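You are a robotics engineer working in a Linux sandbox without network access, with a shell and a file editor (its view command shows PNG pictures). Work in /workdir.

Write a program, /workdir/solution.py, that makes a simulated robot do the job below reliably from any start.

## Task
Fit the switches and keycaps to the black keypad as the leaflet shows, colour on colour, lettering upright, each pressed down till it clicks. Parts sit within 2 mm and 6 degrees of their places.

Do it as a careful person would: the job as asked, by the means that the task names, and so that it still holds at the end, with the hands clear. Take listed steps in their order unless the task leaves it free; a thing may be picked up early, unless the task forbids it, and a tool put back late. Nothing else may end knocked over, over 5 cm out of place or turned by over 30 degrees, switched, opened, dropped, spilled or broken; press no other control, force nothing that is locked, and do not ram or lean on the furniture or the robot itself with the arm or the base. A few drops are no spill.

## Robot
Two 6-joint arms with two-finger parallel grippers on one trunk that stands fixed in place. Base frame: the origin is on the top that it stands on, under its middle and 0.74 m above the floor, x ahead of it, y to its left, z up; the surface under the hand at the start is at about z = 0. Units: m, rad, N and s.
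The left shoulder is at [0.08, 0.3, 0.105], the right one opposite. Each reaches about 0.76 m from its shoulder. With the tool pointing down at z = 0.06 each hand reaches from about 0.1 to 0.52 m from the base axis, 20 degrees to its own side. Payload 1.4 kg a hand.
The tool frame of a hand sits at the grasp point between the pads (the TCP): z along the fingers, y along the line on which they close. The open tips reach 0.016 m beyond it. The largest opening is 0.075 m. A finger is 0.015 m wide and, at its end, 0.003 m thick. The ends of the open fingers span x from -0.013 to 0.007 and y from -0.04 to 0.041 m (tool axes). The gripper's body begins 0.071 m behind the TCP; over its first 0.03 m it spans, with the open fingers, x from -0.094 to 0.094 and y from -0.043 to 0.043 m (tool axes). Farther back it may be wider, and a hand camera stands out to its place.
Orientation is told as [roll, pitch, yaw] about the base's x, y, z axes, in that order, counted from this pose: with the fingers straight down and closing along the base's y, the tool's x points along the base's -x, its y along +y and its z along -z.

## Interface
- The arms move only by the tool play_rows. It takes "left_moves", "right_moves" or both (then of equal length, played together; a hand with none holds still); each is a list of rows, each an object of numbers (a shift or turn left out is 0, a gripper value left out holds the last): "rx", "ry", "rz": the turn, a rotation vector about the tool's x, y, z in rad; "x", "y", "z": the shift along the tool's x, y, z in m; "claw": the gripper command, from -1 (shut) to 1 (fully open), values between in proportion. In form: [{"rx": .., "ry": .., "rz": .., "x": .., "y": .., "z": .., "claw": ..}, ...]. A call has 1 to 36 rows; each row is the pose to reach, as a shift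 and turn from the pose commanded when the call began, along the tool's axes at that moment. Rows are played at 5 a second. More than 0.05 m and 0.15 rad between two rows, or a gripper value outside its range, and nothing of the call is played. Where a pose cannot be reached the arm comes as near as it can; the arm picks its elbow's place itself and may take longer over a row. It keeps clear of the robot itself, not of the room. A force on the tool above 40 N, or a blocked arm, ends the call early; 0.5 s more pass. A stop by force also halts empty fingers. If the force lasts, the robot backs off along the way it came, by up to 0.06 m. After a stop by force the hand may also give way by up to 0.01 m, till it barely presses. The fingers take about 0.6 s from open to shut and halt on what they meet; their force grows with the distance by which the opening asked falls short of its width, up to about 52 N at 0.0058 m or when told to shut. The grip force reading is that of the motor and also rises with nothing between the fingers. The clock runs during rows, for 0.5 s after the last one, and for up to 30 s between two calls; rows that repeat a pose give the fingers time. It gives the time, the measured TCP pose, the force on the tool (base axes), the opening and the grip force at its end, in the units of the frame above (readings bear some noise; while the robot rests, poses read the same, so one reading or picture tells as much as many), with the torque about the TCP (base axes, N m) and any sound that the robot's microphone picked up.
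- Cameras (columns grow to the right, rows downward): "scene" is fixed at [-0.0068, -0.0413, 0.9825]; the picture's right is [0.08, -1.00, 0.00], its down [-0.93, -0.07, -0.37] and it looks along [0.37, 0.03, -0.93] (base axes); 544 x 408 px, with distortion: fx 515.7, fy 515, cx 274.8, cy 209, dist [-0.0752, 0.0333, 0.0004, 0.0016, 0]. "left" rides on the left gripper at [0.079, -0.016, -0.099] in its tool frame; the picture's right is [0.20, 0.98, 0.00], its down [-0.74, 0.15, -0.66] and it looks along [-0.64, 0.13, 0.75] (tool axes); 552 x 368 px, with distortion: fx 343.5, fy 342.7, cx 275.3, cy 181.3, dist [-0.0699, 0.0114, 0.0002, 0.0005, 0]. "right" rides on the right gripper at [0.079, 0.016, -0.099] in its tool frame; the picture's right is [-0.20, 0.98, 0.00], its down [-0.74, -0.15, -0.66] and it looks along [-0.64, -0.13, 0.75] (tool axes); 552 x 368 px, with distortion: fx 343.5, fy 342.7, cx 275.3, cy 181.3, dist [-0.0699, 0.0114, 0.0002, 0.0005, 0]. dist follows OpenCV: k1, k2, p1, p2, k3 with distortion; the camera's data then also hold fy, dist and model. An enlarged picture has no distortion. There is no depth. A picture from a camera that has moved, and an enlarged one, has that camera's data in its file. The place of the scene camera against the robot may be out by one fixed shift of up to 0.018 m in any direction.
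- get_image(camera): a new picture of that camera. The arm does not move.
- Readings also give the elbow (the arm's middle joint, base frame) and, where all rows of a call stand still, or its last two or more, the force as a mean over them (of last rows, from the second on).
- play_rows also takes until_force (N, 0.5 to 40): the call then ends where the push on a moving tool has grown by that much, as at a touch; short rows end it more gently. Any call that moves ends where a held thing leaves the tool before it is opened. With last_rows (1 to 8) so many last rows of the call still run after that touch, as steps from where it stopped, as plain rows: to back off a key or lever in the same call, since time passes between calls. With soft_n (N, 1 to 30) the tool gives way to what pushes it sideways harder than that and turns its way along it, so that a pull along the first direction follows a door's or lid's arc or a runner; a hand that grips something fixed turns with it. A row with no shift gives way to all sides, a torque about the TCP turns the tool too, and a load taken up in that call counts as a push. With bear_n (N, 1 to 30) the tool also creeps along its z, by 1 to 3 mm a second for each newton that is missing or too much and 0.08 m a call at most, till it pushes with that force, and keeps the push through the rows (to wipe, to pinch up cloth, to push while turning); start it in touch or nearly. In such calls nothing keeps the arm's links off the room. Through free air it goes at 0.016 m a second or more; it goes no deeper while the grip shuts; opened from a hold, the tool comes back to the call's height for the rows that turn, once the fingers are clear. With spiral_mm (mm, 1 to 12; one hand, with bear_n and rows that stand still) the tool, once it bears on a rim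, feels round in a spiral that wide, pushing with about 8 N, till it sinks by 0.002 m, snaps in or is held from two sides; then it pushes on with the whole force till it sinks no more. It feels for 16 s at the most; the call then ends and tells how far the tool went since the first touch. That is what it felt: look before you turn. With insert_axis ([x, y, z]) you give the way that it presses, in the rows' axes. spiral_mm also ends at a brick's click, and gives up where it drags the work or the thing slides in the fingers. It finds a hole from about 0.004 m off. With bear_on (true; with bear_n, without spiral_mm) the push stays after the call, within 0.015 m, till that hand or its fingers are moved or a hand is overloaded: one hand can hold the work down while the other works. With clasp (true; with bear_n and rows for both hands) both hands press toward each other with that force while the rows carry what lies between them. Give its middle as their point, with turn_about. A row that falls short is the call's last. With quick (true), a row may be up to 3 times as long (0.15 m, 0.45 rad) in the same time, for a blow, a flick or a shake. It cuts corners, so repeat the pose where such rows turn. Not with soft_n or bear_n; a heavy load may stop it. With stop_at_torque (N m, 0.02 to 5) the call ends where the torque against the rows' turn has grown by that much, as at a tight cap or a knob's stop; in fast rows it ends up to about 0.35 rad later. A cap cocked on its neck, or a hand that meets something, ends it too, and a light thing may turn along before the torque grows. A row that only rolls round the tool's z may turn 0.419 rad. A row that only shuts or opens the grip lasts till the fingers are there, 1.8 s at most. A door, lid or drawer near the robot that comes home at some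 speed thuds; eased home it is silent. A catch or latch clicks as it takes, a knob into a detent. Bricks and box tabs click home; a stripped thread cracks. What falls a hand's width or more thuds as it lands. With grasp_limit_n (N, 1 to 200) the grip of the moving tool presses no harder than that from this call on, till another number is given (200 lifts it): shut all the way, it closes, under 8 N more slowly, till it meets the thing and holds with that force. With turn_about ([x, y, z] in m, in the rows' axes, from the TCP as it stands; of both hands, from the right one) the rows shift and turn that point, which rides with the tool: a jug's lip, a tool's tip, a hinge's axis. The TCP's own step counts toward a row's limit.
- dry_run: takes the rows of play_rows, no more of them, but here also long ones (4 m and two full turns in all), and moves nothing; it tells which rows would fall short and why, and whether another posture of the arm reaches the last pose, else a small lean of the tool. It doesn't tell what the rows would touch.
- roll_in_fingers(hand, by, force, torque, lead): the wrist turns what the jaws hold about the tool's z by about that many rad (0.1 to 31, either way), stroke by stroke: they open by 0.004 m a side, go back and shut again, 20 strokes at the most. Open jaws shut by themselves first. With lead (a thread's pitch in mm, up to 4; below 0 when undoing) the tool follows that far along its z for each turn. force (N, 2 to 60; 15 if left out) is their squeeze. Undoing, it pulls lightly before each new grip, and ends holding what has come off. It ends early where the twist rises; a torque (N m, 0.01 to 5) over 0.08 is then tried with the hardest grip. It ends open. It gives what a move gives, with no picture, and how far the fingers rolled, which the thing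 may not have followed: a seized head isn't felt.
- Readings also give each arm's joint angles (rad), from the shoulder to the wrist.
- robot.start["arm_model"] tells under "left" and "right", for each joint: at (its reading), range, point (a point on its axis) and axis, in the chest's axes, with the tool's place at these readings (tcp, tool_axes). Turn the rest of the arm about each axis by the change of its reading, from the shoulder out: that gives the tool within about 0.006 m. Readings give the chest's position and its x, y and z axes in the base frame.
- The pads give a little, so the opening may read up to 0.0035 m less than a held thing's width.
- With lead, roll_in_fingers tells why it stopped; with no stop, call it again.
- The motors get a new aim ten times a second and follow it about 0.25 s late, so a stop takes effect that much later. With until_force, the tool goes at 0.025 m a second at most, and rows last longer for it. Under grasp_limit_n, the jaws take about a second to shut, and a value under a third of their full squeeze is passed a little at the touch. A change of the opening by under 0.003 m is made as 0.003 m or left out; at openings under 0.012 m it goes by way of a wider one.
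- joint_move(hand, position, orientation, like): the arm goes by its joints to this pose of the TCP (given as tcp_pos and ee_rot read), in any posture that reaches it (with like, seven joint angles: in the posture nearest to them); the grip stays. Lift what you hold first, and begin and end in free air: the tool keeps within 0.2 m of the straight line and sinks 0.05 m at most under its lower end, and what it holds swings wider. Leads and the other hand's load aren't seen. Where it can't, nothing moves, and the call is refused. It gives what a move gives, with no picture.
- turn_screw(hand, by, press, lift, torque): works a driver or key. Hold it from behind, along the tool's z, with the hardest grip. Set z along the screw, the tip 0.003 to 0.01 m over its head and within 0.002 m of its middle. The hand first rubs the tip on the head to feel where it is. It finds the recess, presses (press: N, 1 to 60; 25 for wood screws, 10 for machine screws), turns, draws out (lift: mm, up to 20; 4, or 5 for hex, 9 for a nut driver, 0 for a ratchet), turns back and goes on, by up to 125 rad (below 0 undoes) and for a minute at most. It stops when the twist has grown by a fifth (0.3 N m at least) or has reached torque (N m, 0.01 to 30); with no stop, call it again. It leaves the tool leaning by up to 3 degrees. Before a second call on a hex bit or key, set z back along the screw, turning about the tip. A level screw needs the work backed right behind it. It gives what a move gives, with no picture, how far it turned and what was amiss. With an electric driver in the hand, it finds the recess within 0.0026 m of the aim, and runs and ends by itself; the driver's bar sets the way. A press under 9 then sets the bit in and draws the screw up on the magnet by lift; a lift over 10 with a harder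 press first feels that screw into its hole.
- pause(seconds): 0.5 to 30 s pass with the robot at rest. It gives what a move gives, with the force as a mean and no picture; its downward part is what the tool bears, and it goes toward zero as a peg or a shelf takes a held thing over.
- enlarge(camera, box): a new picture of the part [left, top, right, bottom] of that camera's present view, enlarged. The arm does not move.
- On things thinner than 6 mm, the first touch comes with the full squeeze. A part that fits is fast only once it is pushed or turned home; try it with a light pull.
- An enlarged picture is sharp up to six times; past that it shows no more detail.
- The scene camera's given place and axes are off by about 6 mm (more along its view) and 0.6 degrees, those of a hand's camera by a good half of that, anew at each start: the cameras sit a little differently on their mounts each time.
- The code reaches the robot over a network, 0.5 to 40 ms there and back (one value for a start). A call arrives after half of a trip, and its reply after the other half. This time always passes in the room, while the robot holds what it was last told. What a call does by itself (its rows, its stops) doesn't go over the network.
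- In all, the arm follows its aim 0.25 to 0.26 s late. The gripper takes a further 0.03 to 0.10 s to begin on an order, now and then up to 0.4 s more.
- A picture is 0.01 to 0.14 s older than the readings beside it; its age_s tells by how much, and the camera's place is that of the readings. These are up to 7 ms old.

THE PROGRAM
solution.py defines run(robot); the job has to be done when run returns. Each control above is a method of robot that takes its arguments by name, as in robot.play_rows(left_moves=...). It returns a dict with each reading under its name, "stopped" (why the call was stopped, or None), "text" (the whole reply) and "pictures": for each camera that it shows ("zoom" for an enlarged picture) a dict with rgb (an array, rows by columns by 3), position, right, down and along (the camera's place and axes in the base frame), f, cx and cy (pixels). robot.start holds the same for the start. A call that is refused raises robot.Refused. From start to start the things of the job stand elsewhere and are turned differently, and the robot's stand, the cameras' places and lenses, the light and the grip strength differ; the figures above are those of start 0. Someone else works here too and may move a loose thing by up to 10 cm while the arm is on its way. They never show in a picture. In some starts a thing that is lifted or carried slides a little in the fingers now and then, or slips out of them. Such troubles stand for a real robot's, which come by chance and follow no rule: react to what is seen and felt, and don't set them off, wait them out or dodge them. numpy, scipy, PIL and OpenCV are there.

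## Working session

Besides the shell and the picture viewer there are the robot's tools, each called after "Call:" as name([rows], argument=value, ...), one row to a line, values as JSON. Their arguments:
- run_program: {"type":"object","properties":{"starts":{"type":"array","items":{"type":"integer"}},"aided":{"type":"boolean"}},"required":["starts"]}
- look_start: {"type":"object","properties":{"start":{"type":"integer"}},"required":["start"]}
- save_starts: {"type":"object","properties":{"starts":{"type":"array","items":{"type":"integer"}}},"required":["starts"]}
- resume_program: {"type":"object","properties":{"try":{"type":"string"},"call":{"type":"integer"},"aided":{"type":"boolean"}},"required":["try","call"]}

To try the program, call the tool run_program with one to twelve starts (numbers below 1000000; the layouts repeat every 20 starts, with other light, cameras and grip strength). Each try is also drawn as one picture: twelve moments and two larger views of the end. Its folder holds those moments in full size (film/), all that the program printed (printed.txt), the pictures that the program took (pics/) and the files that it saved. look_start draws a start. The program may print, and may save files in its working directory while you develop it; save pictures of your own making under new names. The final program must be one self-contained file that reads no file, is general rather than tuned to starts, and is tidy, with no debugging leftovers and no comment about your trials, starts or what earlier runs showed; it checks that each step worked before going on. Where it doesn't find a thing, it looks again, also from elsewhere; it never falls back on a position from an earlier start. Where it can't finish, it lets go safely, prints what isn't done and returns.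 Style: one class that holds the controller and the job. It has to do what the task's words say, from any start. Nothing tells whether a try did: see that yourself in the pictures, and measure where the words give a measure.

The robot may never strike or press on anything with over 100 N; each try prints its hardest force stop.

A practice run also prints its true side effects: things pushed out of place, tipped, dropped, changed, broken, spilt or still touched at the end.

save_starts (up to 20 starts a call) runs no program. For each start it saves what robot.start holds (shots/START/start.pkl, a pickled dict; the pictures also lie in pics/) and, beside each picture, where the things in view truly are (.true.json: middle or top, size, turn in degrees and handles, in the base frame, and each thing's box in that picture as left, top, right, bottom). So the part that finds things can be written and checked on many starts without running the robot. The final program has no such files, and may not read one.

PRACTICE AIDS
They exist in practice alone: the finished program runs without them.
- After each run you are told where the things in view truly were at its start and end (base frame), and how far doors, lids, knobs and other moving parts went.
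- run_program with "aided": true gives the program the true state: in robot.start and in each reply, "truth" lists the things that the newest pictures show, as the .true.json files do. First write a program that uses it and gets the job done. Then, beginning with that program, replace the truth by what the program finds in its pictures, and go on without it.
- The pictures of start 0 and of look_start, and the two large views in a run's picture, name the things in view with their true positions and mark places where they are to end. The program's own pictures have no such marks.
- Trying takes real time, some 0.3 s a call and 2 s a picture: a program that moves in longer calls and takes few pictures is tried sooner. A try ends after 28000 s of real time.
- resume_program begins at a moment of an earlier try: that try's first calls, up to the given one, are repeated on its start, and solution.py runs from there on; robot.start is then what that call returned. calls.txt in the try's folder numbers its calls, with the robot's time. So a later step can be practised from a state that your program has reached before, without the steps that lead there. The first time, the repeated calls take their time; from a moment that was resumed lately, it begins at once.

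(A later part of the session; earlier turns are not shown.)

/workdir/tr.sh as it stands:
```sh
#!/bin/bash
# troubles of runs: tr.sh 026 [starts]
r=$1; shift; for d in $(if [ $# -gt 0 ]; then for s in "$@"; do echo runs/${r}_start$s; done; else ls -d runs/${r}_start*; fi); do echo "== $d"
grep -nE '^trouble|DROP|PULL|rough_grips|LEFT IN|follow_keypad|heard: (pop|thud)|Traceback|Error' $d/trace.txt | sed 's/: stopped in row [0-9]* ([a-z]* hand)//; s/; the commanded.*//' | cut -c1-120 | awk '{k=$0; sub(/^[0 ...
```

Call:
run_program(starts=[60,61,62,63,67,68,69,70,71,72], aided=true)

```text
start 60: the program ran to its end; ended at 1137 s after 567 calls; force stops 0; side effects: none; picture: runs/042_start60/film.png
truly, at the start (base frame, m): red key switch middle [0.461, -0.097, 0.013], turned 127.0 degrees; red keycap middle [0.473, -0.16, 0.012], turned -84.0 degrees; yellow key switch middle [0.432, 0.195, 0.013], turned 24.0 degrees; yellow keycap middle [0.469, -0.331, 0.012], turned 88.0 degrees; green key switch middle [0.413, 0.014, 0.013], turned -179.0 degrees; green keycap middle [0.42, -0.261, 0.012], turned -77.0 degrees; blue key switch middle [0.461, -0.22, 0.013], turned 138.0 degrees; blue keycap middle [0.347, -0.236, 0.012], turned -26.0 degrees; orange key switch middle [0.445, -0.043, 0.013], turned 119.0 degrees; orange keycap middle [0.417, -0.448, 0.012], turned 95.0 degrees; keypad case middle [0.345, -0.13, 0.022], turned -90.0 degrees; grey job board middle [0.355, -0.13, 0.008], turned -90.0 degrees; keypad leaflet middle [0.63, -0.13, 0.133], turned -90.0 degrees
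truly, at the end (base frame, m): red keycap middle [0.345, -0.078, 0.039], turned -90.0 degrees; yellow key switch middle [0.345, -0.098, 0.029], turned 90.0 degrees; yellow keycap middle [0.345, -0.098, 0.039], turned -90.0 degrees; green keycap middle [0.345, -0.118, 0.039], turned -90.0 degrees; blue key switch middle [0.345, -0.138, 0.029], turned 90.0 degrees; blue keycap middle [0.345, -0.138, 0.039], turned -90.0 degrees; orange key switch middle [0.345, -0.158, 0.029], turned 90.0 degrees; orange keycap middle [0.345, -0.158, 0.039], turned -90.0 degrees; keypad case middle [0.345, -0.13, 0.022], turned -90.0 degrees; grey job board middle [0.355, -0.13, 0.008], turned -90.0 degrees; keypad leaflet middle [0.63, -0.13, 0.133], turned -90.0 degrees
real 1152 cpu 159 1137s #567 not done 0

start 61: the program ran to its end; ended at 1635 s after 822 calls; force stops 0; side effects: none; picture: runs/042_start61/film.png
truly, at the start (base frame, m): red key switch middle [0.352, 0.054, 0.013], turned -60.0 degrees; red keycap middle [0.412, -0.203, 0.012], turned 70.0 degrees; yellow key switch middle [0.397, 0.227, 0.013], turned 156.0 degrees; yellow keycap middle [0.318, -0.277, 0.012], turned -40.0 degrees; green key switch middle [0.298, 0.132, 0.013], turned -105.0 degrees; green keycap middle [0.402, -0.07, 0.012], turned -67.0 degrees; blue key switch middle [0.426, 0.144, 0.013], turned -22.0 degrees; blue keycap middle [0.34, 0.018, 0.012], turned -93.0 degrees; orange key switch middle [0.373, -0.213, 0.013], turned 69.0 degrees; keypad case middle [0.295, -0.08, 0.022], turned -90.0 degrees; grey job board middle [0.305, -0.08, 0.008], turned -90.0 degrees; keypad leaflet middle [0.58, -0.08, 0.133], turned -90.0 degrees
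truly, at the end (base frame, m): red keycap middle [0.295, -0.028, 0.039], turned -90.0 degrees; yellow key switch middle [0.295, -0.048, 0.029], turned 90.0 degrees; yellow keycap middle [0.295, -0.048, 0.039], turned -90.0 degrees; green keycap middle [0.295, -0.068, 0.039], turned -90.0 degrees; blue key switch middle [0.295, -0.088, 0.029], turned 90.0 degrees; blue keycap middle [0.295, -0.088, 0.039], turned -90.0 degrees; orange keycap middle [0.295, -0.108, 0.039], turned -90.0 degrees; keypad case middle [0.295, -0.08, 0.022], turned -90.0 degrees; grey job board middle [0.305, -0.08, 0.008], turned -90.0 degrees; keypad leaflet middle [0.58, -0.08, 0.133], turned -90.0 degrees
real 1580 cpu 181 1635s #822 not done 0

start 62: the program ran to its end; ended at 1692 s after 815 calls; force stops 0; side effects: none; picture: runs/042_start62/film.png
truly, at the start (base frame, m): red key switch middle [0.39, -0.044, 0.013], turned 80.0 degrees; red keycap middle [0.373, -0.287, 0.012], turned 104.0 degrees; yellow key switch middle [0.3, 0.179, 0.013], turned 71.0 degrees; yellow keycap middle [0.317, -0.214, 0.012], turned 73.0 degrees; green key switch middle [0.296, 0.06, 0.013], turned -53.0 degrees; green keycap middle [0.317, 0.02, 0.012], turned 125.0 degrees; blue key switch middle [0.354, 0.1, 0.013], turned 124.0 degrees; blue keycap middle [0.381, -0.081, 0.012], turned 162.0 degrees; orange key switch middle [0.317, -0.181, 0.013], turned -36.0 degrees; orange keycap middle [0.361, -0.363, 0.012], turned -72.0 degrees; keypad case middle [0.295, -0.08, 0.022], turned -90.0 degrees; grey job board middle [0.305, -0.08, 0.008], turned -90.0 degrees; keypad leaflet middle [0.58, -0.08, 0.133], turned -90.0 degrees
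truly, at the end (base frame, m): red keycap middle [0.295, -0.028, 0.039], turned -90.0 degrees; yellow keycap middle [0.295, -0.048, 0.039], turned -90.0 degrees; green keycap middle [0.295, -0.068, 0.039], turned -90.0 degrees; blue keycap middle [0.295, -0.088, 0.039], turned -90.0 degrees; orange key switch middle [0.295, -0.108, 0.029], turned -90.0 degrees; orange keycap middle [0.295, -0.108, 0.039], turned -90.0 degrees; keypad case middle [0.295, -0.08, 0.022], turned -90.0 degrees; grey job board middle [0.305, -0.08, 0.008], turned -90.0 degrees; keypad leaflet middle [0.58, -0.08, 0.133], turned -90.0 degrees
real 1566 cpu 176 1692s #815 not done 0

start 63: the program ran to its end; ended at 1388 s after 670 calls; force stops 0; side effects: none; picture: runs/042_start63/film.png
truly, at the start (base frame, m): red key switch middle [0.354, -0.167, 0.013], turned -43.0 degrees; red keycap middle [0.385, -0.334, 0.012], turned 41.0 degrees; yellow key switch middle [0.303, 0.167, 0.013], turned -30.0 degrees; yellow keycap middle [0.363, -0.069, 0.012], turned 12.0 degrees; green key switch middle [0.39, -0.235, 0.013], turned -152.0 degrees; green keycap middle [0.399, -0.091, 0.012], turned -144.0 degrees; blue key switch middle [0.297, -0.243, 0.013], turned 92.0 degrees; blue keycap middle [0.414, -0.29, 0.012], turned -67.0 degrees; orange key switch middle [0.31, -0.017, 0.013], turned -39.0 degrees; orange keycap middle [0.422, -0.359, 0.012], turned -11.0 degrees; keypad case middle [0.295, -0.13, 0.022], turned -90.0 degrees; grey job board middle [0.305, -0.13, 0.008], turned -90.0 degrees; keypad leaflet middle [0.58, -0.13, 0.133], turned -90.0 degrees
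truly, at the end (base frame, m): red keycap middle [0.295, -0.078, 0.039], turned -90.0 degrees; yellow keycap middle [0.295, -0.098, 0.039], turned -90.0 degrees; green keycap middle [0.295, -0.118, 0.039], turned -90.0 degrees; blue keycap middle [0.295, -0.138, 0.039], turned -89.0 degrees; orange key switch middle [0.295, -0.158, 0.029], turned 90.0 degrees; orange keycap middle [0.295, -0.158, 0.039], turned -90.0 degrees; keypad case middle [0.295, -0.13, 0.022], turned -90.0 degrees; grey job board middle [0.305, -0.13, 0.008], turned -90.0 degrees; keypad leaflet middle [0.58, -0.13, 0.133], turned -90.0 degrees
real 1354 cpu 188 1388s #670 not done 0

start 67: the program ran to its end; ended at 1681 s after 820 calls; force stops 0; side effects: none; picture: runs/042_start67/film.png
truly, at the start (base frame, m): red key switch middle [0.412, 0.048, 0.013], turned 21.0 degrees; red keycap middle [0.412, -0.302, 0.012], turned -36.0 degrees; yellow key switch middle [0.338, 0.221, 0.013], turned 146.0 degrees; yellow keycap middle [0.476, -0.211, 0.012], turned 77.0 degrees; green key switch middle [0.317, -0.226, 0.013], turned 150.0 degrees; green keycap middle [0.449, -0.023, 0.012], turned -151.0 degrees; blue key switch middle [0.466, 0.133, 0.013], turned 13.0 degrees; blue keycap middle [0.468, -0.257, 0.012], turned -99.0 degrees; orange key switch middle [0.41, -0.036, 0.013], turned 17.0 degrees; orange keycap middle [0.333, -0.386, 0.012], turned -46.0 degrees; keypad case middle [0.345, -0.08, 0.022], turned -90.0 degrees; grey job board middle [0.355, -0.08, 0.008], turned -90.0 degrees; keypad leaflet middle [0.63, -0.08, 0.133], turned -90.0 degrees
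truly, at the end (base frame, m): red keycap middle [0.345, -0.028, 0.039], turned -90.0 degrees; yellow keycap middle [0.345, -0.048, 0.039], turned -90.0 degrees; green keycap middle [0.345, -0.068, 0.039], turned -90.0 degrees; blue key switch middle [0.345, -0.088, 0.029], turned 90.0 degrees; blue keycap middle [0.345, -0.088, 0.039], turned -90.0 degrees; orange key switch middle [0.345, -0.108, 0.029], turned -90.0 degrees; orange keycap middle [0.345, -0.108, 0.039], turned -90.0 degrees; keypad case middle [0.345, -0.08, 0.022], turned -90.0 degrees; grey job board middle [0.355, -0.08, 0.008], turned -90.0 degrees
real 1669 cpu 211 1681s #820 not done 0

start 68: the program ran to its end; ended at 1481 s after 749 calls; force stops 0; side effects: none; picture: runs/042_start68/film.png
truly, at the start (base frame, m): red key switch middle [0.437, -0.111, 0.013], turned -169.0 degrees; red keycap middle [0.467, -0.354, 0.012], turned 172.0 degrees; yellow key switch middle [0.422, 0.153, 0.013], turned -34.0 degrees; yellow keycap middle [0.397, -0.242, 0.012], turned -10.0 degrees; green key switch middle [0.464, -0.18, 0.013], turned 36.0 degrees; green keycap middle [0.421, -0.31, 0.012], turned 80.0 degrees; blue key switch middle [0.441, 0.044, 0.013], turned -143.0 degrees; blue keycap middle [0.469, -0.22, 0.012], turned 161.0 degrees; orange key switch middle [0.442, 0.011, 0.013], turned -63.0 degrees; orange keycap middle [0.343, -0.407, 0.012], turned 143.0 degrees; keypad case middle [0.345, -0.13, 0.022], turned -90.0 degrees; grey job board middle [0.355, -0.13, 0.008], turned -90.0 degrees; keypad leaflet middle [0.629, -0.116, 0.133], turned -90.0 degrees
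truly, at the end (base frame, m): red keycap middle [0.345, -0.078, 0.039], turned -90.0 degrees; yellow key switch middle [0.345, -0.098, 0.029], turned 90.0 degrees; yellow keycap middle [0.345, -0.098, 0.039], turned -90.0 degrees; green keycap middle [0.345, -0.118, 0.039], turned -90.0 degrees; blue key switch middle [0.345, -0.138, 0.029], turned 90.0 degrees; blue keycap middle [0.345, -0.138, 0.039], turned -90.0 degrees; orange key switch middle [0.345, -0.158, 0.029], turned -90.0 degrees; orange keycap middle [0.345, -0.158, 0.039], turned -90.0 degrees; keypad case middle [0.345, -0.13, 0.022], turned -90.0 degrees; grey job board middle [0.355, -0.13, 0.008], turned -90.0 degrees; keypad leaflet middle [0.629, -0.116, 0.133], turned -90.0 degrees
real 1448 cpu 170 1481s #749 not done 0

start 69: the program ran to its end; ended at 1420 s after 741 calls; force stops 0; side effects: none; picture: runs/042_start69/film.png
truly, at the start (base frame, m): red key switch middle [0.455, -0.134, 0.013], turned -118.0 degrees; red keycap middle [0.418, -0.224, 0.012], turned 144.0 degrees; yellow key switch middle [0.446, 0.157, 0.013], turned -140.0 degrees; yellow keycap middle [0.477, -0.271, 0.012], turned -72.0 degrees; green key switch middle [0.318, 0.042, 0.013], turned -1.0 degrees; green keycap middle [0.344, -0.271, 0.012], turned -29.0 degrees; blue key switch middle [0.399, -0.183, 0.013], turned 11.0 degrees; blue keycap middle [0.415, -0.267, 0.012], turned 143.0 degrees; orange key switch middle [0.478, -0.101, 0.013], turned -69.0 degrees; orange keycap middle [0.398, -0.347, 0.012], turned -95.0 degrees; keypad case middle [0.345, -0.08, 0.022], turned -90.0 degrees; grey job board middle [0.355, -0.08, 0.008], turned -90.0 degrees; keypad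 leaflet middle [0.63, -0.08, 0.133], turned -90.0 degrees
truly, at the end (base frame, m): red keycap middle [0.345, -0.028, 0.039], turned -90.0 degrees; yellow key switch middle [0.345, -0.048, 0.029], turned 90.0 degrees; yellow keycap middle [0.345, -0.048, 0.039], turned -90.0 degrees; green keycap middle [0.345, -0.068, 0.039], turned -90.0 degrees; blue keycap middle [0.345, -0.088, 0.039], turned -90.0 degrees; orange key switch middle [0.345, -0.108, 0.029], turned 90.0 degrees; orange keycap middle [0.345, -0.108, 0.039], turned -89.0 degrees; keypad case middle [0.345, -0.08, 0.022], turned -90.0 degrees; grey job board middle [0.355, -0.08, 0.008], turned -90.0 degrees
real 1443 cpu 167 1420s #741 not done 0

start 70: the program ran to its end; ended at 1819 s after 851 calls; force stops 0; side effects: none; picture: runs/042_start70/film.png
truly, at the start (base frame, m): red key switch middle [0.39, -0.072, 0.013], turned 107.0 degrees; red keycap middle [0.374, -0.348, 0.012], turned 49.0 degrees; yellow key switch middle [0.289, 0.073, 0.013], turned -153.0 degrees; yellow keycap middle [0.33, -0.445, 0.012], turned 24.0 degrees; green key switch middle [0.377, -0.109, 0.013], turned 50.0 degrees; green keycap middle [0.29, -0.129, 0.012], turned -63.0 degrees; blue key switch middle [0.281, -0.332, 0.013], turned 169.0 degrees; blue keycap middle [0.394, -0.184, 0.012], turned 78.0 degrees; orange key switch middle [0.38, -0.3, 0.013], turned -24.0 degrees; keypad case middle [0.295, -0.23, 0.022], turned -90.0 degrees; grey job board middle [0.305, -0.23, 0.008], turned -90.0 degrees; keypad leaflet middle [0.58, -0.23, 0.133], turned -90.0 degrees
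truly, at the end (base frame, m): red key switch middle [0.295, -0.178, 0.029], turned -90.0 degrees; red keycap middle [0.295, -0.178, 0.039], turned -90.0 degrees; yellow key switch middle [0.295, -0.198, 0.029], turned 90.0 degrees; yellow keycap middle [0.295, -0.198, 0.039], turned -90.0 degrees; green key switch middle [0.295, -0.218, 0.029], turned 90.0 degrees; green keycap middle [0.295, -0.218, 0.039], turned -90.0 degrees; blue key switch middle [0.295, -0.238, 0.029], turned 90.0 degrees; blue keycap middle [0.295, -0.238, 0.039], turned -90.0 degrees; orange key switch middle [0.295, -0.258, 0.029], turned 180.0 degrees; orange keycap middle [0.295, -0.258, 0.039], turned -90.0 degrees; keypad case middle [0.295, -0.23, 0.022], turned -90.0 degrees; grey job board middle [0.305, -0.23, 0.008], turned -90.0 degrees; keypad leaflet middle [0.58, -0.23, 0.133], turned -90.0 degrees
real 1875 cpu 250 1819s #851 not done 0

start 71: the program ran to its end; ended at 1711 s after 854 calls; force stops 0; side effects: none; picture: runs/042_start71/film.png
truly, at the start (base frame, m): red key switch middle [0.464, 0.128, 0.013], turned -94.0 degrees; red keycap middle [0.441, -0.092, 0.012], turned -60.0 degrees; yellow key switch middle [0.389, 0.31, 0.013], turned -132.0 degrees; yellow keycap middle [0.406, -0.232, 0.012], turned 179.0 degrees; green key switch middle [0.42, -0.005, 0.013], turned -173.0 degrees; green keycap middle [0.475, 0.073, 0.012], turned -114.0 degrees; blue key switch middle [0.328, -0.213, 0.013], turned -32.0 degrees; blue keycap middle [0.48, 0.003, 0.012], turned 45.0 degrees; orange key switch middle [0.433, 0.027, 0.013], turned -45.0 degrees; orange keycap middle [0.35, -0.338, 0.012], turned 129.0 degrees; keypad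 case middle [0.345, -0.03, 0.022], turned -90.0 degrees; grey job board middle [0.355, -0.03, 0.008], turned -90.0 degrees; keypad leaflet middle [0.63, -0.03, 0.133], turned -90.0 degrees
truly, at the end (base frame, m): red key switch middle [0.345, 0.022, 0.029], turned -90.0 degrees; red keycap middle [0.345, 0.022, 0.039], turned -90.0 degrees; yellow key switch middle [0.345, 0.002, 0.029], turned 89.0 degrees; yellow keycap middle [0.345, 0.002, 0.039], turned -90.0 degrees; green keycap middle [0.345, -0.018, 0.039], turned -90.0 degrees; blue keycap middle [0.345, -0.038, 0.039], turned -90.0 degrees; orange key switch middle [0.345, -0.058, 0.029], turned 90.0 degrees; orange keycap middle [0.345, -0.058, 0.039], turned -90.0 degrees; keypad case middle [0.345, -0.03, 0.022], turned -90.0 degrees; grey job board middle [0.355, -0.03, 0.008], turned -90.0 degrees
real 1695 cpu 220 1711s #854 not done 0

start 72: the program ran to its end; ended at 1343 s after 666 calls; force stops 0; side effects: none; picture: runs/042_start72/film.png
truly, at the start (base frame, m): red key switch middle [0.457, -0.064, 0.013], turned -59.0 degrees; red keycap middle [0.404, -0.395, 0.012], turned 94.0 degrees; yellow key switch middle [0.391, 0.073, 0.013], turned -98.0 degrees; yellow keycap middle [0.358, -0.436, 0.012], turned -81.0 degrees; green key switch middle [0.452, -0.309, 0.013], turned 125.0 degrees; green keycap middle [0.472, -0.262, 0.012], turned 49.0 degrees; blue key switch middle [0.328, -0.384, 0.013], turned 126.0 degrees; blue keycap middle [0.413, -0.45, 0.012], turned 32.0 degrees; orange key switch middle [0.321, -0.085, 0.013], turned 166.0 degrees; orange keycap middle [0.415, -0.507, 0.012], turned 149.0 degrees; keypad case middle [0.345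, -0.23, 0.022], turned -90.0 degrees; grey job board middle [0.355, -0.23, 0.008], turned -90.0 degrees; keypad leaflet middle [0.63, -0.23, 0.133], turned -90.0 degrees
truly, at the end (base frame, m): red key switch middle [0.345, -0.178, 0.029], turned 91.0 degrees; red keycap middle [0.345, -0.178, 0.039], turned -89.0 degrees; yellow key switch middle [0.345, -0.198, 0.029], turned 90.0 degrees; yellow keycap middle [0.345, -0.198, 0.039], turned -88.0 degrees; green key switch middle [0.345, -0.218, 0.029], turned 90.0 degrees; green keycap middle [0.345, -0.218, 0.039], turned -90.0 degrees; blue key switch middle [0.345, -0.238, 0.029], turned -179.0 degrees; blue keycap middle [0.345, -0.238, 0.039], turned -90.0 degrees; orange key switch middle [0.345, -0.258, 0.029], turned 89.0 degrees; orange keycap middle [0.345, -0.258, 0.039], turned -90.0 degrees; keypad case middle [0.345, -0.23, 0.022], turned -90.0 degrees; grey job board middle [0.355, -0.23, 0.008], turned -90.0 degrees; keypad leaflet middle [0.63, -0.23, 0.133], turned -90.0 degrees
real 1349 cpu 159 1343s #666 not done 0
```

```bash
cd /workdir; N=10 ./tr.sh 042 | cut -c1-130; grep -c DROP runs/042_*/trace.txt | awk -F: '{s+=$2} END{print "drops",s}'; grep -h "is home" runs/042_*/trace.txt | sed 's/.*home: //' | sort | uniq -c
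```

```text
== runs/042_start60
20: 233s #110 DROP red switch from [-0.03  0.04  0.02] TRUE [0.324, -0.097, 0.033] yaw -141.0 tilt 102
21:trouble with the red switch: let go on purpose
299: 935s #465 DROP green cap from [0.   0.01 0.03] TRUE [0.374, -0.155, 0.032] yaw -84.0 tilt 0
300:trouble with the green cap: let go on purpose
== runs/042_start61
17: 224s #105 DROP red switch from [0.06 0.13 0.01] TRUE [0.351, 0.051, 0.013] yaw -60.0 tilt 102
18:trouble with the red switch: let go on purpose
64: 372s #174 DROP yellow switch from [-0.01  0.12  0.01] TRUE [0.32, 0.092, 0.013] yaw -147.0 tilt 102
65:trouble with the yellow switch: let go on purpose
225: 806s #397 DROP blue switch from [-0.06  0.09 -0.01] TRUE [0.234, 0.009, 0.016] yaw 61.0 tilt 30
226:trouble with the blue switch: let go on purpose
285: 977s #482 DROP orange switch from [-0.03 -0.21  0.07] TRUE [0.301, -0.261, 0.014] yaw -111.0 tilt 98
286:trouble with the orange switch: let go on purpose
346:1180s #578 DROP red cap from [ 0.12 -0.12  0.  ] TRUE [0.413, -0.204, 0.012] yaw 70.0 tilt 0
347:trouble with the red cap: let go on purpose
== runs/042_start62
74: 414s #192 DROP yellow switch from [0.   0.03 0.04] TRUE [0.297, 0.028, 0.013] yaw -110.0 tilt 102
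75:trouble with the yellow switch: let go on purpose
78: 426s #200 rough_grips 8.8
81: 434s #204 rough_grips 8.3
149:trouble with the green switch: the right arm was stopped: the held thing left the tool
159: 718s #328 DROP green switch from [-0.02  0.05  0.03] TRUE [0.189, -0.035, 0.013] yaw 90.0 tilt 102
160:trouble with the green switch: let go on purpose
225: 943s #431 DROP blue switch from [-0.05  0.1  -0.01] TRUE [0.235, 0.013, 0.014] yaw -146.0 tilt 96
226:trouble with the blue switch: let go on purpose
305:1167s #545 DROP orange switch from [-0.03 -0.11 -0.01] TRUE [0.263, -0.192, 0.016] yaw 152.0 tilt 30
== runs/042_start63
21:trouble with the red switch: the right arm was stopped: the held thing left the tool
144: 589s #286 DROP green switch from [0.   0.01 0.01] TRUE [0.295, -0.118, 0.03] yaw -90.0 tilt 0
145:trouble with the green switch: let go on purpose
245: 892s #420 DROP red cap from [ 0.09 -0.2   0.01] TRUE [0.382, -0.334, 0.012] yaw 46.0 tilt 0
246:trouble with the red cap: let go on purpose
284:1000s #473 DROP yellow cap from [ 0.07  0.06 -0.01] TRUE [0.363, -0.069, 0.012] yaw 12.0 tilt 0
285:trouble with the yellow cap: let go on purpose
333:1152s #543 DROP green cap from [-0.    0.01  0.01] TRUE [0.295, -0.118, 0.04] yaw -90.0 tilt 0
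334:trouble with the green cap: let go on purpose
341:trouble with the green cap: it cannot be put down as planned
== runs/042_start67
17: 205s #107 DROP red switch from [0.07 0.13 0.01] TRUE [0.413, 0.051, 0.013] yaw 21.0 tilt 102
18:trouble with the red switch: let go on purpose
205: 765s #377 DROP blue switch from [-0.   -0.01  0.02] TRUE [0.348, -0.084, 0.034] yaw 89.0 tilt 0
206:trouble with the blue switch: let go on purpose
254: 895s #439 DROP orange switch from [-0.09 -0.01 -0.01] TRUE [0.253, -0.088, 0.013] yaw 120.0 tilt 102
255:trouble with the orange switch: let go on purpose
317:1066s #524 DROP red cap from [ 0.04 -0.2   0.01] TRUE [0.404, -0.292, 0.012] yaw -30.0 tilt 0
318:trouble with the red cap: let go on purpose
374:1233s #607 DROP yellow cap from [ 0.13 -0.13 -0.  ] TRUE [0.475, -0.211, 0.012] yaw 77.0 tilt 0
375:trouble with the yellow cap: let go on purpose
== runs/042_start68
21:trouble with the red switch: it cannot be put down as planned
282:trouble with the orange switch: it cannot be put down as planned
366:1121s #565 DROP yellow cap from [ 0.05 -0.09  0.01] TRUE [0.398, -0.24, 0.012] yaw -10.0 tilt 0
367:trouble with the yellow cap: let go on purpose
424:1315s #653 DROP green cap from [-0.    0.01  0.01] TRUE [0.345, -0.118, 0.04] yaw -93.0 tilt 0
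425:trouble with the green cap: let go on purpose
481:1415s #713 DROP orange cap from [ 0.01 -0.28  0.01] TRUE [0.344, -0.407, 0.012] yaw 143.0 tilt 0
482:trouble with the orange cap: let go on purpose
== runs/042_start69
55: 329s #160 DROP yellow switch from [-0.09  0.09 -0.01] TRUE [0.252, 0.011, 0.016] yaw 60.0 tilt 30
56:trouble with the yellow switch: let go on purpose
140:trouble with the green switch: it caught on the rim of its socket
211: 746s #378 DROP blue switch from [-0.04 -0.04  0.02] TRUE [0.269, -0.164, 0.016] yaw -90.0 tilt 30
212:trouble with the blue switch: let go on purpose
391:1115s #584 DROP green cap from [-0.01 -0.19  0.01] TRUE [0.35, -0.273, 0.012] yaw -30.0 tilt 0
392:trouble with the green cap: let go on purpose
440:1248s #649 DROP blue cap from [ 0.   -0.01  0.02] TRUE [0.345, -0.088, 0.04] yaw -91.0 tilt 0
441:trouble with the blue cap: let go on purpose
494:1370s #713 DROP orange cap from [ 0.   -0.03  0.02] TRUE [0.345, -0.108, 0.04] yaw -90.0 tilt 0
== runs/042_start70
21: 230s #109 DROP red switch from [-0.04  0.13 -0.01] TRUE [0.254, -0.099, 0.016] yaw 31.0 tilt 30
22:trouble with the red switch: let go on purpose
140: 571s #269 DROP blue switch from [-0.07 -0.01 -0.01] TRUE [0.225, -0.242, 0.013] yaw -89.0 tilt 102
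141:trouble with the blue switch: let go on purpose
202: 784s #362 DROP orange switch from [-0.07 -0.02  0.02] TRUE [0.242, -0.248, 0.014] yaw -16.0 tilt 90
203:trouble with the orange switch: let go on purpose
257: 961s #443 DROP red cap from [ 0.08 -0.12  0.  ] TRUE [0.373, -0.348, 0.012] yaw 49.0 tilt 0
258:trouble with the red cap: let go on purpose
298:1066s #495 DROP yellow cap from [0.01 0.03 0.02] TRUE [0.305, -0.198, 0.042] yaw -79.0 tilt 91
299:trouble with the yellow cap: let go on purpose
== runs/042_start71
308: 983s #495 DROP yellow cap from [-0.08 -0.06 -0.01] TRUE [0.269, -0.091, 0.012] yaw -148.0 tilt 0
309:trouble with the yellow cap: let go on purpose
313:trouble with the yellow cap: it cannot be put down as planned
   x4
392:1206s #616 DROP green cap from [-0.    0.01  0.01] TRUE [0.354, -0.018, 0.037] yaw -89.0 tilt 52
393:trouble with the green cap: let go on purpose
397:trouble with the green cap: it could not be lined up with its socket
401:trouble with the green cap: the left arm was stopped: the held thing left the tool
519:1627s #810 DROP orange cap from [ 0.01 -0.29  0.01] TRUE [0.351, -0.339, 0.012] yaw 129.0 tilt 0
520:trouble with the orange cap: let go on purpose
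== runs/042_start72
21: 210s #104 DROP red switch from [-0.08  0.04 -0.01] TRUE [0.266, -0.182, 0.016] yaw 119.0 tilt 30
22:trouble with the red switch: let go on purpose
182: 613s #311 DROP blue switch from [-0.04 -0.07  0.01] TRUE [0.334, -0.342, 0.013] yaw 30.0 tilt 102
183:trouble with the blue switch: let go on purpose
247: 793s #404 DROP orange switch from [-0.08  0.05 -0.  ] TRUE [0.266, -0.181, 0.016] yaw -91.0 tilt 30
248:trouble with the orange switch: let go on purpose
301: 967s #486 DROP red cap from [ 0.06 -0.16  0.01] TRUE [0.404, -0.395, 0.012] yaw 94.0 tilt 0
302:trouble with the red cap: let go on purpose
342:1069s #538 DROP yellow cap from [0.   0.03 0.02] TRUE [0.345, -0.198, 0.04] yaw -90.0 tilt 0
343:trouble with the yellow cap: let go on purpose
drops 48
      4 a firm push moves it no more
     96 it clicked
```

```bash
cd /workdir; cp core.py solution.py; cmp solution.py final_v9.py && echo same; cmp solution.py runs/040_start116/solution.py && echo same_as_040
```

```text
same
same_as_040
```

Call:
run_program(starts=[7320,7321,7322,7323,7324,7325,7326,7327,7328,7329])

```text
start 7320: the program ran to its end; ended at 1161 s after 593 calls; force stops 0; side effects: none; picture: runs/043_start7320/film.png
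truly, at the start (base frame, m): red key switch middle [0.461, -0.097, 0.013], turned 127.0 degrees; red keycap middle [0.473, -0.16, 0.012], turned -84.0 degrees; yellow key switch middle [0.432, 0.195, 0.013], turned 24.0 degrees; yellow keycap middle [0.469, -0.331, 0.012], turned 88.0 degrees; green key switch middle [0.413, 0.014, 0.013], turned -179.0 degrees; green keycap middle [0.42, -0.261, 0.012], turned -77.0 degrees; blue key switch middle [0.461, -0.22, 0.013], turned 138.0 degrees; blue keycap middle [0.347, -0.236, 0.012], turned -26.0 degrees; orange key switch middle [0.445, -0.043, 0.013], turned 119.0 degrees; orange keycap middle [0.417, -0.448, 0.012], turned 95.0 degrees; keypad case middle [0.345, -0.13, 0.022], turned -90.0 degrees; grey job board middle [0.355, -0.13, 0.008], turned -90.0 degrees; keypad leaflet middle [0.63, -0.13, 0.133], turned -90.0 degrees
truly, at the end (base frame, m): red keycap middle [0.345, -0.078, 0.039], turned -90.0 degrees; yellow key switch middle [0.345, -0.098, 0.029], turned 90.0 degrees; yellow keycap middle [0.345, -0.098, 0.039], turned -90.0 degrees; green keycap middle [0.345, -0.118, 0.039], turned -90.0 degrees; blue key switch middle [0.345, -0.138, 0.029], turned 90.0 degrees; blue keycap middle [0.345, -0.138, 0.039], turned -90.0 degrees; orange key switch middle [0.345, -0.158, 0.029], turned 90.0 degrees; orange keycap middle [0.345, -0.158, 0.039], turned -90.0 degrees; keypad case middle [0.345, -0.13, 0.022], turned -90.0 degrees; grey job board middle [0.355, -0.13, 0.008], turned -90.0 degrees; keypad leaflet middle [0.63, -0.13, 0.133], turned -90.0 degrees
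the red switch is home: it clicked
the yellow switch is home: it clicked
the green switch is home: it clicked
the blue switch is home: it clicked
the orange switch is home: it clicked
the red cap is home: it clicked
the yellow cap is home: it clicked
the green cap is home: it clicked
the blue cap is home: it clicked
trouble with the orange cap: the right arm is at the end of its reach
the orange cap is home: it clicked
all switches and caps are home

start 7321: the program ran to its end; ended at 1451 s after 728 calls; force stops 0; side effects: none; picture: runs/043_start7321/film.png
truly, at the start (base frame, m): red key switch middle [0.352, 0.054, 0.013], turned -60.0 degrees; red keycap middle [0.412, -0.203, 0.012], turned 70.0 degrees; yellow key switch middle [0.397, 0.227, 0.013], turned 156.0 degrees; yellow keycap middle [0.318, -0.277, 0.012], turned -40.0 degrees; green key switch middle [0.298, 0.132, 0.013], turned -105.0 degrees; green keycap middle [0.402, -0.07, 0.012], turned -67.0 degrees; blue key switch middle [0.426, 0.144, 0.013], turned -22.0 degrees; blue keycap middle [0.34, 0.018, 0.012], turned -93.0 degrees; orange key switch middle [0.373, -0.213, 0.013], turned 69.0 degrees; orange keycap middle [0.312, -0.394, 0.012], turned -40.0 degrees; keypad case middle [0.295, -0.08, 0.022], turned -90.0 degrees; grey job board middle [0.305, -0.08, 0.008], turned -90.0 degrees; keypad leaflet middle [0.58, -0.08, 0.133], turned -90.0 degrees
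truly, at the end (base frame, m): red keycap middle [0.295, -0.028, 0.039], turned -90.0 degrees; yellow key switch middle [0.295, -0.048, 0.029], turned 91.0 degrees; yellow keycap middle [0.295, -0.048, 0.039], turned -90.0 degrees; green keycap middle [0.295, -0.068, 0.039], turned -90.0 degrees; blue key switch middle [0.295, -0.088, 0.029], turned 90.0 degrees; blue keycap middle [0.295, -0.088, 0.039], turned -90.0 degrees; orange key switch middle [0.295, -0.108, 0.029], turned -90.0 degrees; orange keycap middle [0.295, -0.108, 0.039], turned -90.0 degrees; keypad case middle [0.295, -0.08, 0.022], turned -90.0 degrees; grey job board middle [0.305, -0.08, 0.008], turned -90.0 degrees; keypad leaflet middle [0.58, -0.08, 0.133], turned -90.0 degrees
the red switch is home: it clicked
the yellow switch is home: it clicked
the green switch is home: it clicked
the blue switch is home: it clicked
the orange switch is home: it clicked
the red cap is home: it clicked
the yellow cap is home: it clicked
the green cap is home: it clicked
the blue cap is home: it clicked
the orange cap is home: it clicked
all switches and caps are home

start 7322: the program ran to its end; ended at 1148 s after 575 calls; force stops 0; side effects: none; picture: runs/043_start7322/film.png
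truly, at the start (base frame, m): red key switch middle [0.39, -0.044, 0.013], turned 80.0 degrees; red keycap middle [0.373, -0.287, 0.012], turned 104.0 degrees; yellow key switch middle [0.3, 0.179, 0.013], turned 71.0 degrees; yellow keycap middle [0.317, -0.214, 0.012], turned 73.0 degrees; green key switch middle [0.296, 0.06, 0.013], turned -53.0 degrees; green keycap middle [0.317, 0.02, 0.012], turned 125.0 degrees; blue key switch middle [0.354, 0.1, 0.013], turned 124.0 degrees; blue keycap middle [0.381, -0.081, 0.012], turned 162.0 degrees; orange key switch middle [0.317, -0.181, 0.013], turned -36.0 degrees; orange keycap middle [0.361, -0.363, 0.012], turned -72.0 degrees; keypad case middle [0.295, -0.08, 0.022], turned -90.0 degrees; grey job board middle [0.305, -0.08, 0.008], turned -90.0 degrees; keypad leaflet middle [0.58, -0.08, 0.133], turned -90.0 degrees
truly, at the end (base frame, m): red keycap middle [0.295, -0.028, 0.039], turned -90.0 degrees; yellow keycap middle [0.295, -0.048, 0.039], turned -90.0 degrees; green keycap middle [0.295, -0.068, 0.039], turned -90.0 degrees; blue keycap middle [0.295, -0.088, 0.039], turned -90.0 degrees; orange key switch middle [0.295, -0.108, 0.029], turned -90.0 degrees; orange keycap middle [0.295, -0.108, 0.039], turned -90.0 degrees; keypad case middle [0.295, -0.08, 0.022], turned -90.0 degrees; grey job board middle [0.305, -0.08, 0.008], turned -90.0 degrees; keypad leaflet middle [0.58, -0.08, 0.133], turned -90.0 degrees
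trouble with the red switch: the left arm was stopped: stopped in row 26 (left hand): the held thing left the tool; the commanded pose is now the measured one
the red switch is home: it clicked
the yellow switch is home: it clicked
the green switch is home: it clicked
the blue switch is home: it clicked
the orange switch is home: it clicked
the red cap is home: it clicked
the yellow cap is home: it clicked
the green cap is home: it clicked
the blue cap is home: it clicked
the orange cap is home: it clicked
all switches and caps are home

start 7323: the program ran to its end; ended at 1179 s after 622 calls; force stops 0; side effects: none; picture: runs/043_start7323/film.png
truly, at the start (base frame, m): red key switch middle [0.354, -0.167, 0.013], turned -43.0 degrees; red keycap middle [0.385, -0.334, 0.012], turned 41.0 degrees; yellow key switch middle [0.303, 0.167, 0.013], turned -30.0 degrees; yellow keycap middle [0.363, -0.069, 0.012], turned 12.0 degrees; green key switch middle [0.39, -0.235, 0.013], turned -152.0 degrees; green keycap middle [0.399, -0.091, 0.012], turned -144.0 degrees; blue key switch middle [0.297, -0.243, 0.013], turned 92.0 degrees; blue keycap middle [0.414, -0.29, 0.012], turned -67.0 degrees; orange key switch middle [0.31, -0.017, 0.013], turned -39.0 degrees; orange keycap middle [0.422, -0.359, 0.012], turned -11.0 degrees; keypad case middle [0.295, -0.13, 0.022], turned -90.0 degrees; grey job board middle [0.305, -0.13, 0.008], turned -90.0 degrees; keypad leaflet middle [0.58, -0.13, 0.133], turned -90.0 degrees
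truly, at the end (base frame, m): red keycap middle [0.295, -0.078, 0.039], turned -90.0 degrees; yellow keycap middle [0.295, -0.098, 0.039], turned -89.0 degrees; green keycap middle [0.295, -0.118, 0.039], turned -90.0 degrees; blue key switch middle [0.295, -0.138, 0.029], turned -91.0 degrees; blue keycap middle [0.295, -0.138, 0.039], turned -90.0 degrees; orange key switch middle [0.295, -0.158, 0.029], turned 91.0 degrees; orange keycap middle [0.295, -0.158, 0.039], turned -90.0 degrees; keypad case middle [0.295, -0.13, 0.022], turned -90.0 degrees; grey job board middle [0.305, -0.13, 0.008], turned -90.0 degrees; keypad leaflet middle [0.58, -0.13, 0.133], turned -90.0 degrees
the red switch is home: it clicked
the yellow switch is home: it clicked
the green switch is home: it clicked
the blue switch is home: it clicked
the orange switch is home: it clicked
the red cap is home: it clicked
the yellow cap is home: it clicked
the green cap is home: it clicked
the blue cap is home: it clicked
the orange cap is home: it clicked
all switches and caps are home

start 7324: the program ran to its end; ended at 1155 s after 587 calls; force stops 0; side effects: none; picture: runs/043_start7324/film.png
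truly, at the start (base frame, m): red key switch middle [0.388, -0.001, 0.013], turned 130.0 degrees; red keycap middle [0.364, -0.338, 0.012], turned 92.0 degrees; yellow key switch middle [0.329, 0.158, 0.013], turned -126.0 degrees; yellow keycap middle [0.426, -0.139, 0.012], turned 48.0 degrees; green key switch middle [0.385, -0.131, 0.013], turned -101.0 degrees; green keycap middle [0.314, -0.386, 0.012], turned -42.0 degrees; blue key switch middle [0.366, 0.039, 0.013], turned 15.0 degrees; blue keycap middle [0.383, -0.401, 0.012], turned 142.0 degrees; orange key switch middle [0.357, -0.086, 0.013], turned -3.0 degrees; orange keycap middle [0.374, -0.513, 0.012], turned 90.0 degrees; keypad case middle [0.295, -0.18, 0.022], turned -90.0 degrees; grey job board middle [0.305, -0.18, 0.008], turned -90.0 degrees; keypad leaflet middle [0.58, -0.17, 0.133], turned -89.0 degrees
truly, at the end (base frame, m): red keycap middle [0.295, -0.128, 0.039], turned -90.0 degrees; yellow key switch middle [0.295, -0.148, 0.029], turned 90.0 degrees; yellow keycap middle [0.295, -0.148, 0.039], turned -91.0 degrees; green key switch middle [0.295, -0.168, 0.029], turned 90.0 degrees; green keycap middle [0.295, -0.168, 0.039], turned -90.0 degrees; blue key switch middle [0.295, -0.188, 0.029], turned 90.0 degrees; blue keycap middle [0.295, -0.188, 0.039], turned -90.0 degrees; orange key switch middle [0.295, -0.208, 0.029], turned 90.0 degrees; orange keycap middle [0.295, -0.208, 0.039], turned -90.0 degrees; keypad case middle [0.295, -0.18, 0.022], turned -90.0 degrees; grey job board middle [0.305, -0.18, 0.008], turned -90.0 degrees; keypad leaflet middle [0.58, -0.17, 0.133], turned -89.0 degrees
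the red switch is home: it clicked
the yellow switch is home: it clicked
the green switch is home: it clicked
the blue switch is home: it clicked
the orange switch is home: it clicked
the red cap is home: it clicked
trouble with the yellow cap: it cannot be put down as planned
the yellow cap is home: it clicked
the green cap is home: it clicked
the blue cap is home: it clicked
the orange cap is home: it clicked
all switches and caps are home

start 7325: the program ran to its end; ended at 1071 s after 564 calls; force stops 0; side effects: none; picture: runs/043_start7325/film.png
truly, at the start (base frame, m): red key switch middle [0.36, -0.028, 0.013], turned -166.0 degrees; red keycap middle [0.43, -0.096, 0.012], turned -49.0 degrees; yellow key switch middle [0.358, 0.111, 0.014], turned -2.0 degrees; yellow keycap middle [0.443, -0.306, 0.012], turned -73.0 degrees; green key switch middle [0.349, 0.028, 0.013], turned 168.0 degrees; green keycap middle [0.409, -0.143, 0.012], turned 113.0 degrees; blue key switch middle [0.44, 0.064, 0.013], turned 108.0 degrees; blue keycap middle [0.371, -0.318, 0.012], turned 131.0 degrees; orange key switch middle [0.319, -0.021, 0.013], turned -172.0 degrees; orange keycap middle [0.333, -0.467, 0.012], turned 36.0 degrees; keypad case middle [0.345, -0.13, 0.022], turned -90.0 degrees; grey job board middle [0.355, -0.13, 0.008], turned -90.0 degrees; keypad leaflet middle [0.63, -0.127, 0.133], turned -89.0 degrees
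truly, at the end (base frame, m): red keycap middle [0.345, -0.078, 0.039], turned -90.0 degrees; yellow keycap middle [0.345, -0.098, 0.039], turned -90.0 degrees; green keycap middle [0.345, -0.118, 0.039], turned -90.0 degrees; blue key switch middle [0.345, -0.138, 0.029], turned 90.0 degrees; blue keycap middle [0.345, -0.138, 0.039], turned -90.0 degrees; orange key switch middle [0.345, -0.158, 0.029], turned 90.0 degrees; orange keycap middle [0.345, -0.158, 0.039], turned -90.0 degrees; keypad case middle [0.345, -0.13, 0.022], turned -90.0 degrees; grey job board middle [0.355, -0.13, 0.008], turned -90.0 degrees; keypad leaflet middle [0.63, -0.127, 0.133], turned -89.0 degrees
the red switch is home: it clicked
the yellow switch is home: it clicked
the green switch is home: it clicked
the blue switch is home: it clicked
the orange switch is home: a firm push moves it no more
the red cap is home: it clicked
the yellow cap is home: it clicked
the green cap is home: it clicked
the blue cap is home: it clicked
the orange cap is home: it clicked
all switches and caps are home

start 7326: the program ran to its end; ended at 1530 s after 802 calls; force stops 0; side effects: none; picture: runs/043_start7326/film.png
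truly, at the start (base frame, m): red key switch middle [0.28, 0.168, 0.013], turned -15.0 degrees; red keycap middle [0.316, -0.129, 0.012], turned -131.0 degrees; yellow key switch middle [0.4, 0.245, 0.013], turned 89.0 degrees; yellow keycap middle [0.328, -0.237, 0.012], turned 107.0 degrees; green key switch middle [0.384, -0.139, 0.013], turned -91.0 degrees; green keycap middle [0.418, -0.114, 0.012], turned -145.0 degrees; blue key switch middle [0.395, 0.117, 0.013], turned 110.0 degrees; blue keycap middle [0.285, -0.166, 0.012], turned 16.0 degrees; orange key switch middle [0.412, 0.0, 0.013], turned 46.0 degrees; orange keycap middle [0.394, -0.306, 0.012], turned 149.0 degrees; keypad case middle [0.295, -0.03, 0.022], turned -90.0 degrees; grey job board middle [0.305, -0.03, 0.008], turned -90.0 degrees; keypad leaflet middle [0.58, -0.03, 0.133], turned -90.0 degrees
truly, at the end (base frame, m): red keycap middle [0.295, 0.022, 0.039], turned -90.0 degrees; yellow key switch middle [0.295, 0.002, 0.029], turned 90.0 degrees; yellow keycap middle [0.295, 0.002, 0.039], turned -90.0 degrees; green keycap middle [0.295, -0.018, 0.039], turned -91.0 degrees; blue key switch middle [0.295, -0.038, 0.029], turned 90.0 degrees; blue keycap middle [0.295, -0.038, 0.039], turned -90.0 degrees; orange key switch middle [0.295, -0.058, 0.029], turned 90.0 degrees; orange keycap middle [0.295, -0.058, 0.039], turned -90.0 degrees; keypad case middle [0.295, -0.03, 0.022], turned -90.0 degrees; grey job board middle [0.305, -0.03, 0.008], turned -90.0 degrees; keypad leaflet middle [0.58, -0.03, 0.133], turned -90.0 degrees
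the red switch is home: it clicked
trouble with the yellow switch: it caught on the rim of its socket
the yellow switch is home: a firm push moves it no more
the green switch is home: it clicked
the blue switch is home: it clicked
the orange switch is home: it clicked
the red cap is home: it clicked
the yellow cap is home: it clicked
the green cap is home: it clicked
the blue cap is home: it clicked
the orange cap is home: it clicked
all switches and caps are home

start 7327: the program ran to its end; ended at 1415 s after 726 calls; force stops 0; side effects: none; picture: runs/043_start7327/film.png
truly, at the start (base frame, m): red key switch middle [0.412, 0.048, 0.013], turned 21.0 degrees; red keycap middle [0.412, -0.302, 0.012], turned -36.0 degrees; yellow key switch middle [0.338, 0.221, 0.013], turned 146.0 degrees; yellow keycap middle [0.476, -0.211, 0.012], turned 77.0 degrees; green key switch middle [0.317, -0.226, 0.013], turned 150.0 degrees; green keycap middle [0.449, -0.023, 0.012], turned -151.0 degrees; blue key switch middle [0.466, 0.133, 0.013], turned 13.0 degrees; blue keycap middle [0.468, -0.257, 0.012], turned -99.0 degrees; orange key switch middle [0.41, -0.036, 0.013], turned 17.0 degrees; orange keycap middle [0.333, -0.386, 0.012], turned -46.0 degrees; keypad case middle [0.345, -0.08, 0.022], turned -90.0 degrees; grey job board middle [0.355, -0.08, 0.008], turned -90.0 degrees; keypad leaflet middle [0.63, -0.08, 0.133], turned -90.0 degrees
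truly, at the end (base frame, m): red keycap middle [0.343, -0.029, 0.039], turned -89.0 degrees; yellow keycap middle [0.344, -0.049, 0.039], turned -89.0 degrees; green keycap middle [0.344, -0.069, 0.039], turned -89.0 degrees; blue key switch middle [0.344, -0.089, 0.029], turned 91.0 degrees; blue keycap middle [0.344, -0.089, 0.039], turned -89.0 degrees; orange keycap middle [0.344, -0.109, 0.039], turned -89.0 degrees; keypad case middle [0.344, -0.081, 0.022], turned -89.0 degrees; grey job board middle [0.355, -0.08, 0.008], turned -90.0 degrees
the red switch is home: it clicked
the yellow switch is home: it clicked
trouble with the green switch: it caught on the rim of its socket
trouble with the green switch: it caught on the rim of its socket
the green switch is home: it clicked
the blue switch is home: it clicked
the orange switch is home: it clicked
the red cap is home: it clicked
the yellow cap is home: it clicked
the green cap is home: it clicked
the blue cap is home: it clicked
the orange cap is home: it clicked
all switches and caps are home

start 7328: the program ran to its end; ended at 1241 s after 626 calls; force stops 0; side effects: none; picture: runs/043_start7328/film.png
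truly, at the start (base frame, m): red key switch middle [0.437, -0.111, 0.013], turned -169.0 degrees; red keycap middle [0.467, -0.354, 0.012], turned 172.0 degrees; yellow key switch middle [0.422, 0.153, 0.013], turned -34.0 degrees; yellow keycap middle [0.397, -0.242, 0.012], turned -10.0 degrees; green key switch middle [0.464, -0.18, 0.013], turned 36.0 degrees; green keycap middle [0.421, -0.31, 0.012], turned 80.0 degrees; blue key switch middle [0.441, 0.044, 0.013], turned -143.0 degrees; blue keycap middle [0.469, -0.22, 0.012], turned 161.0 degrees; orange key switch middle [0.442, 0.011, 0.013], turned -63.0 degrees; orange keycap middle [0.343, -0.407, 0.012], turned 143.0 degrees; keypad case middle [0.345, -0.13, 0.022], turned -90.0 degrees; grey job board middle [0.355, -0.13, 0.008], turned -90.0 degrees; keypad leaflet middle [0.629, -0.116, 0.133], turned -90.0 degrees
truly, at the end (base frame, m): red keycap middle [0.345, -0.078, 0.039], turned -90.0 degrees; yellow key switch middle [0.345, -0.098, 0.029], turned 90.0 degrees; yellow keycap middle [0.345, -0.098, 0.039], turned -90.0 degrees; green keycap middle [0.345, -0.118, 0.039], turned -90.0 degrees; blue key switch middle [0.345, -0.138, 0.029], turned 90.0 degrees; blue keycap middle [0.345, -0.138, 0.039], turned -90.0 degrees; orange key switch middle [0.345, -0.158, 0.029], turned -90.0 degrees; orange keycap middle [0.345, -0.158, 0.039], turned -90.0 degrees; keypad case middle [0.345, -0.13, 0.022], turned -90.0 degrees; grey job board middle [0.355, -0.13, 0.008], turned -90.0 degrees; keypad leaflet middle [0.629, -0.116, 0.133], turned -90.0 degrees
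the red switch is home: it clicked
the yellow switch is home: it clicked
the green switch is home: it clicked
the blue switch is home: it clicked
the orange switch is home: it clicked
the red cap is home: it clicked
the yellow cap is home: it clicked
the green cap is home: it clicked
the blue cap is home: it clicked
the orange cap is home: it clicked
all switches and caps are home

start 7329: the program ran to its end; ended at 1285 s after 659 calls; force stops 0; side effects: none; picture: runs/043_start7329/film.png
truly, at the start (base frame, m): red key switch middle [0.455, -0.134, 0.013], turned -118.0 degrees; red keycap middle [0.418, -0.224, 0.012], turned 144.0 degrees; yellow key switch middle [0.446, 0.157, 0.013], turned -140.0 degrees; yellow keycap middle [0.477, -0.271, 0.012], turned -72.0 degrees; green key switch middle [0.318, 0.042, 0.013], turned -1.0 degrees; green keycap middle [0.344, -0.271, 0.012], turned -29.0 degrees; blue key switch middle [0.399, -0.183, 0.013], turned 11.0 degrees; blue keycap middle [0.415, -0.267, 0.012], turned 143.0 degrees; orange key switch middle [0.478, -0.101, 0.013], turned -69.0 degrees; orange keycap middle [0.398, -0.347, 0.012], turned -95.0 degrees; keypad case middle [0.345, -0.08, 0.022], turned -90.0 degrees; grey job board middle [0.355, -0.08, 0.008], turned -90.0 degrees; keypad leaflet middle [0.63, -0.08, 0.133], turned -90.0 degrees
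truly, at the end (base frame, m): red keycap middle [0.345, -0.028, 0.039], turned -90.0 degrees; yellow key switch middle [0.345, -0.048, 0.029], turned 90.0 degrees; yellow keycap middle [0.345, -0.048, 0.039], turned -90.0 degrees; green keycap middle [0.345, -0.068, 0.039], turned -90.0 degrees; blue keycap middle [0.345, -0.088, 0.039], turned -90.0 degrees; orange key switch middle [0.345, -0.108, 0.029], turned -90.0 degrees; orange keycap middle [0.345, -0.108, 0.039], turned -90.0 degrees; keypad case middle [0.345, -0.08, 0.022], turned -90.0 degrees; grey job board middle [0.355, -0.08, 0.008], turned -90.0 degrees
the red switch is home: it clicked
the yellow switch is home: it clicked
trouble with the green switch: it is no longer where it was
the green switch is home: it clicked
the blue switch is home: it clicked
the orange switch is home: it clicked
the red cap is home: it clicked
the yellow cap is home: it clicked
the green cap is home: it clicked
the blue cap is home: it clicked
the orange cap is home: it clicked
all switches and caps are home
```

```bash
cd /workdir; export OMP_NUM_THREADS=1; ls runs/043_start7327/pics | tail -3; python - <<'E'
import cv2,glob,numpy as np,re
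ims=[]
for d in sorted(glob.glob('runs/040_start*'))+sorted(glob.glob('runs/043_start*')):
    fs=sorted(glob.glob(d+'/pics/*.png')+glob.glob(d+'/pics/*.jpg'),key=lambda f:int(re.findall(r'(\d+)_[a-z]+\.\w+$',f)[0]))
    im=cv2.resize(cv2.imread(fs[-1]),(330,220),interpolation=cv2.INTER_AREA)
    cv2.putText(im,d.split('start')[1],(4,18),0,0.6,(0,255,255),2); ims.append(im)
cv2.imwrite('v/final20.png',np.vstack([np.hstack(ims[i:i+4]) for i in range(0,20,4)]))
E
cat runs/040_*/printed.txt runs/043_*/printed.txt | grep -E "trouble|home:" | sed -E 's/the (red|yellow|green|blue|orange) (switch|cap)//; s/stopped in row [0-9]+ \([a-z]+ hand\)//; s/(left|right) arm/arm/' | cut -c1-90 | sort | uniq -c; cmp solution.py runs/043_start7327/solution.py && echo same; grep -nE "open\(|pickle|truth|import os|start [0-9]" solution.py
```

```text
782_zoom.png
783_zoom.json
783_zoom.png
      4  is home: a firm push moves it no more
    196  is home: it clicked
      1 trouble with : it cannot be put down as planned
      5 trouble with : it caught on the rim of its socket
      5 trouble with : it is no longer where it was
      1 trouble with : the arm is at the end of its reach
      2 trouble with : the arm was stopped: : the held thing left the tool; the commanded pose is 
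      2 trouble with : the fingers cannot get at it
same
```

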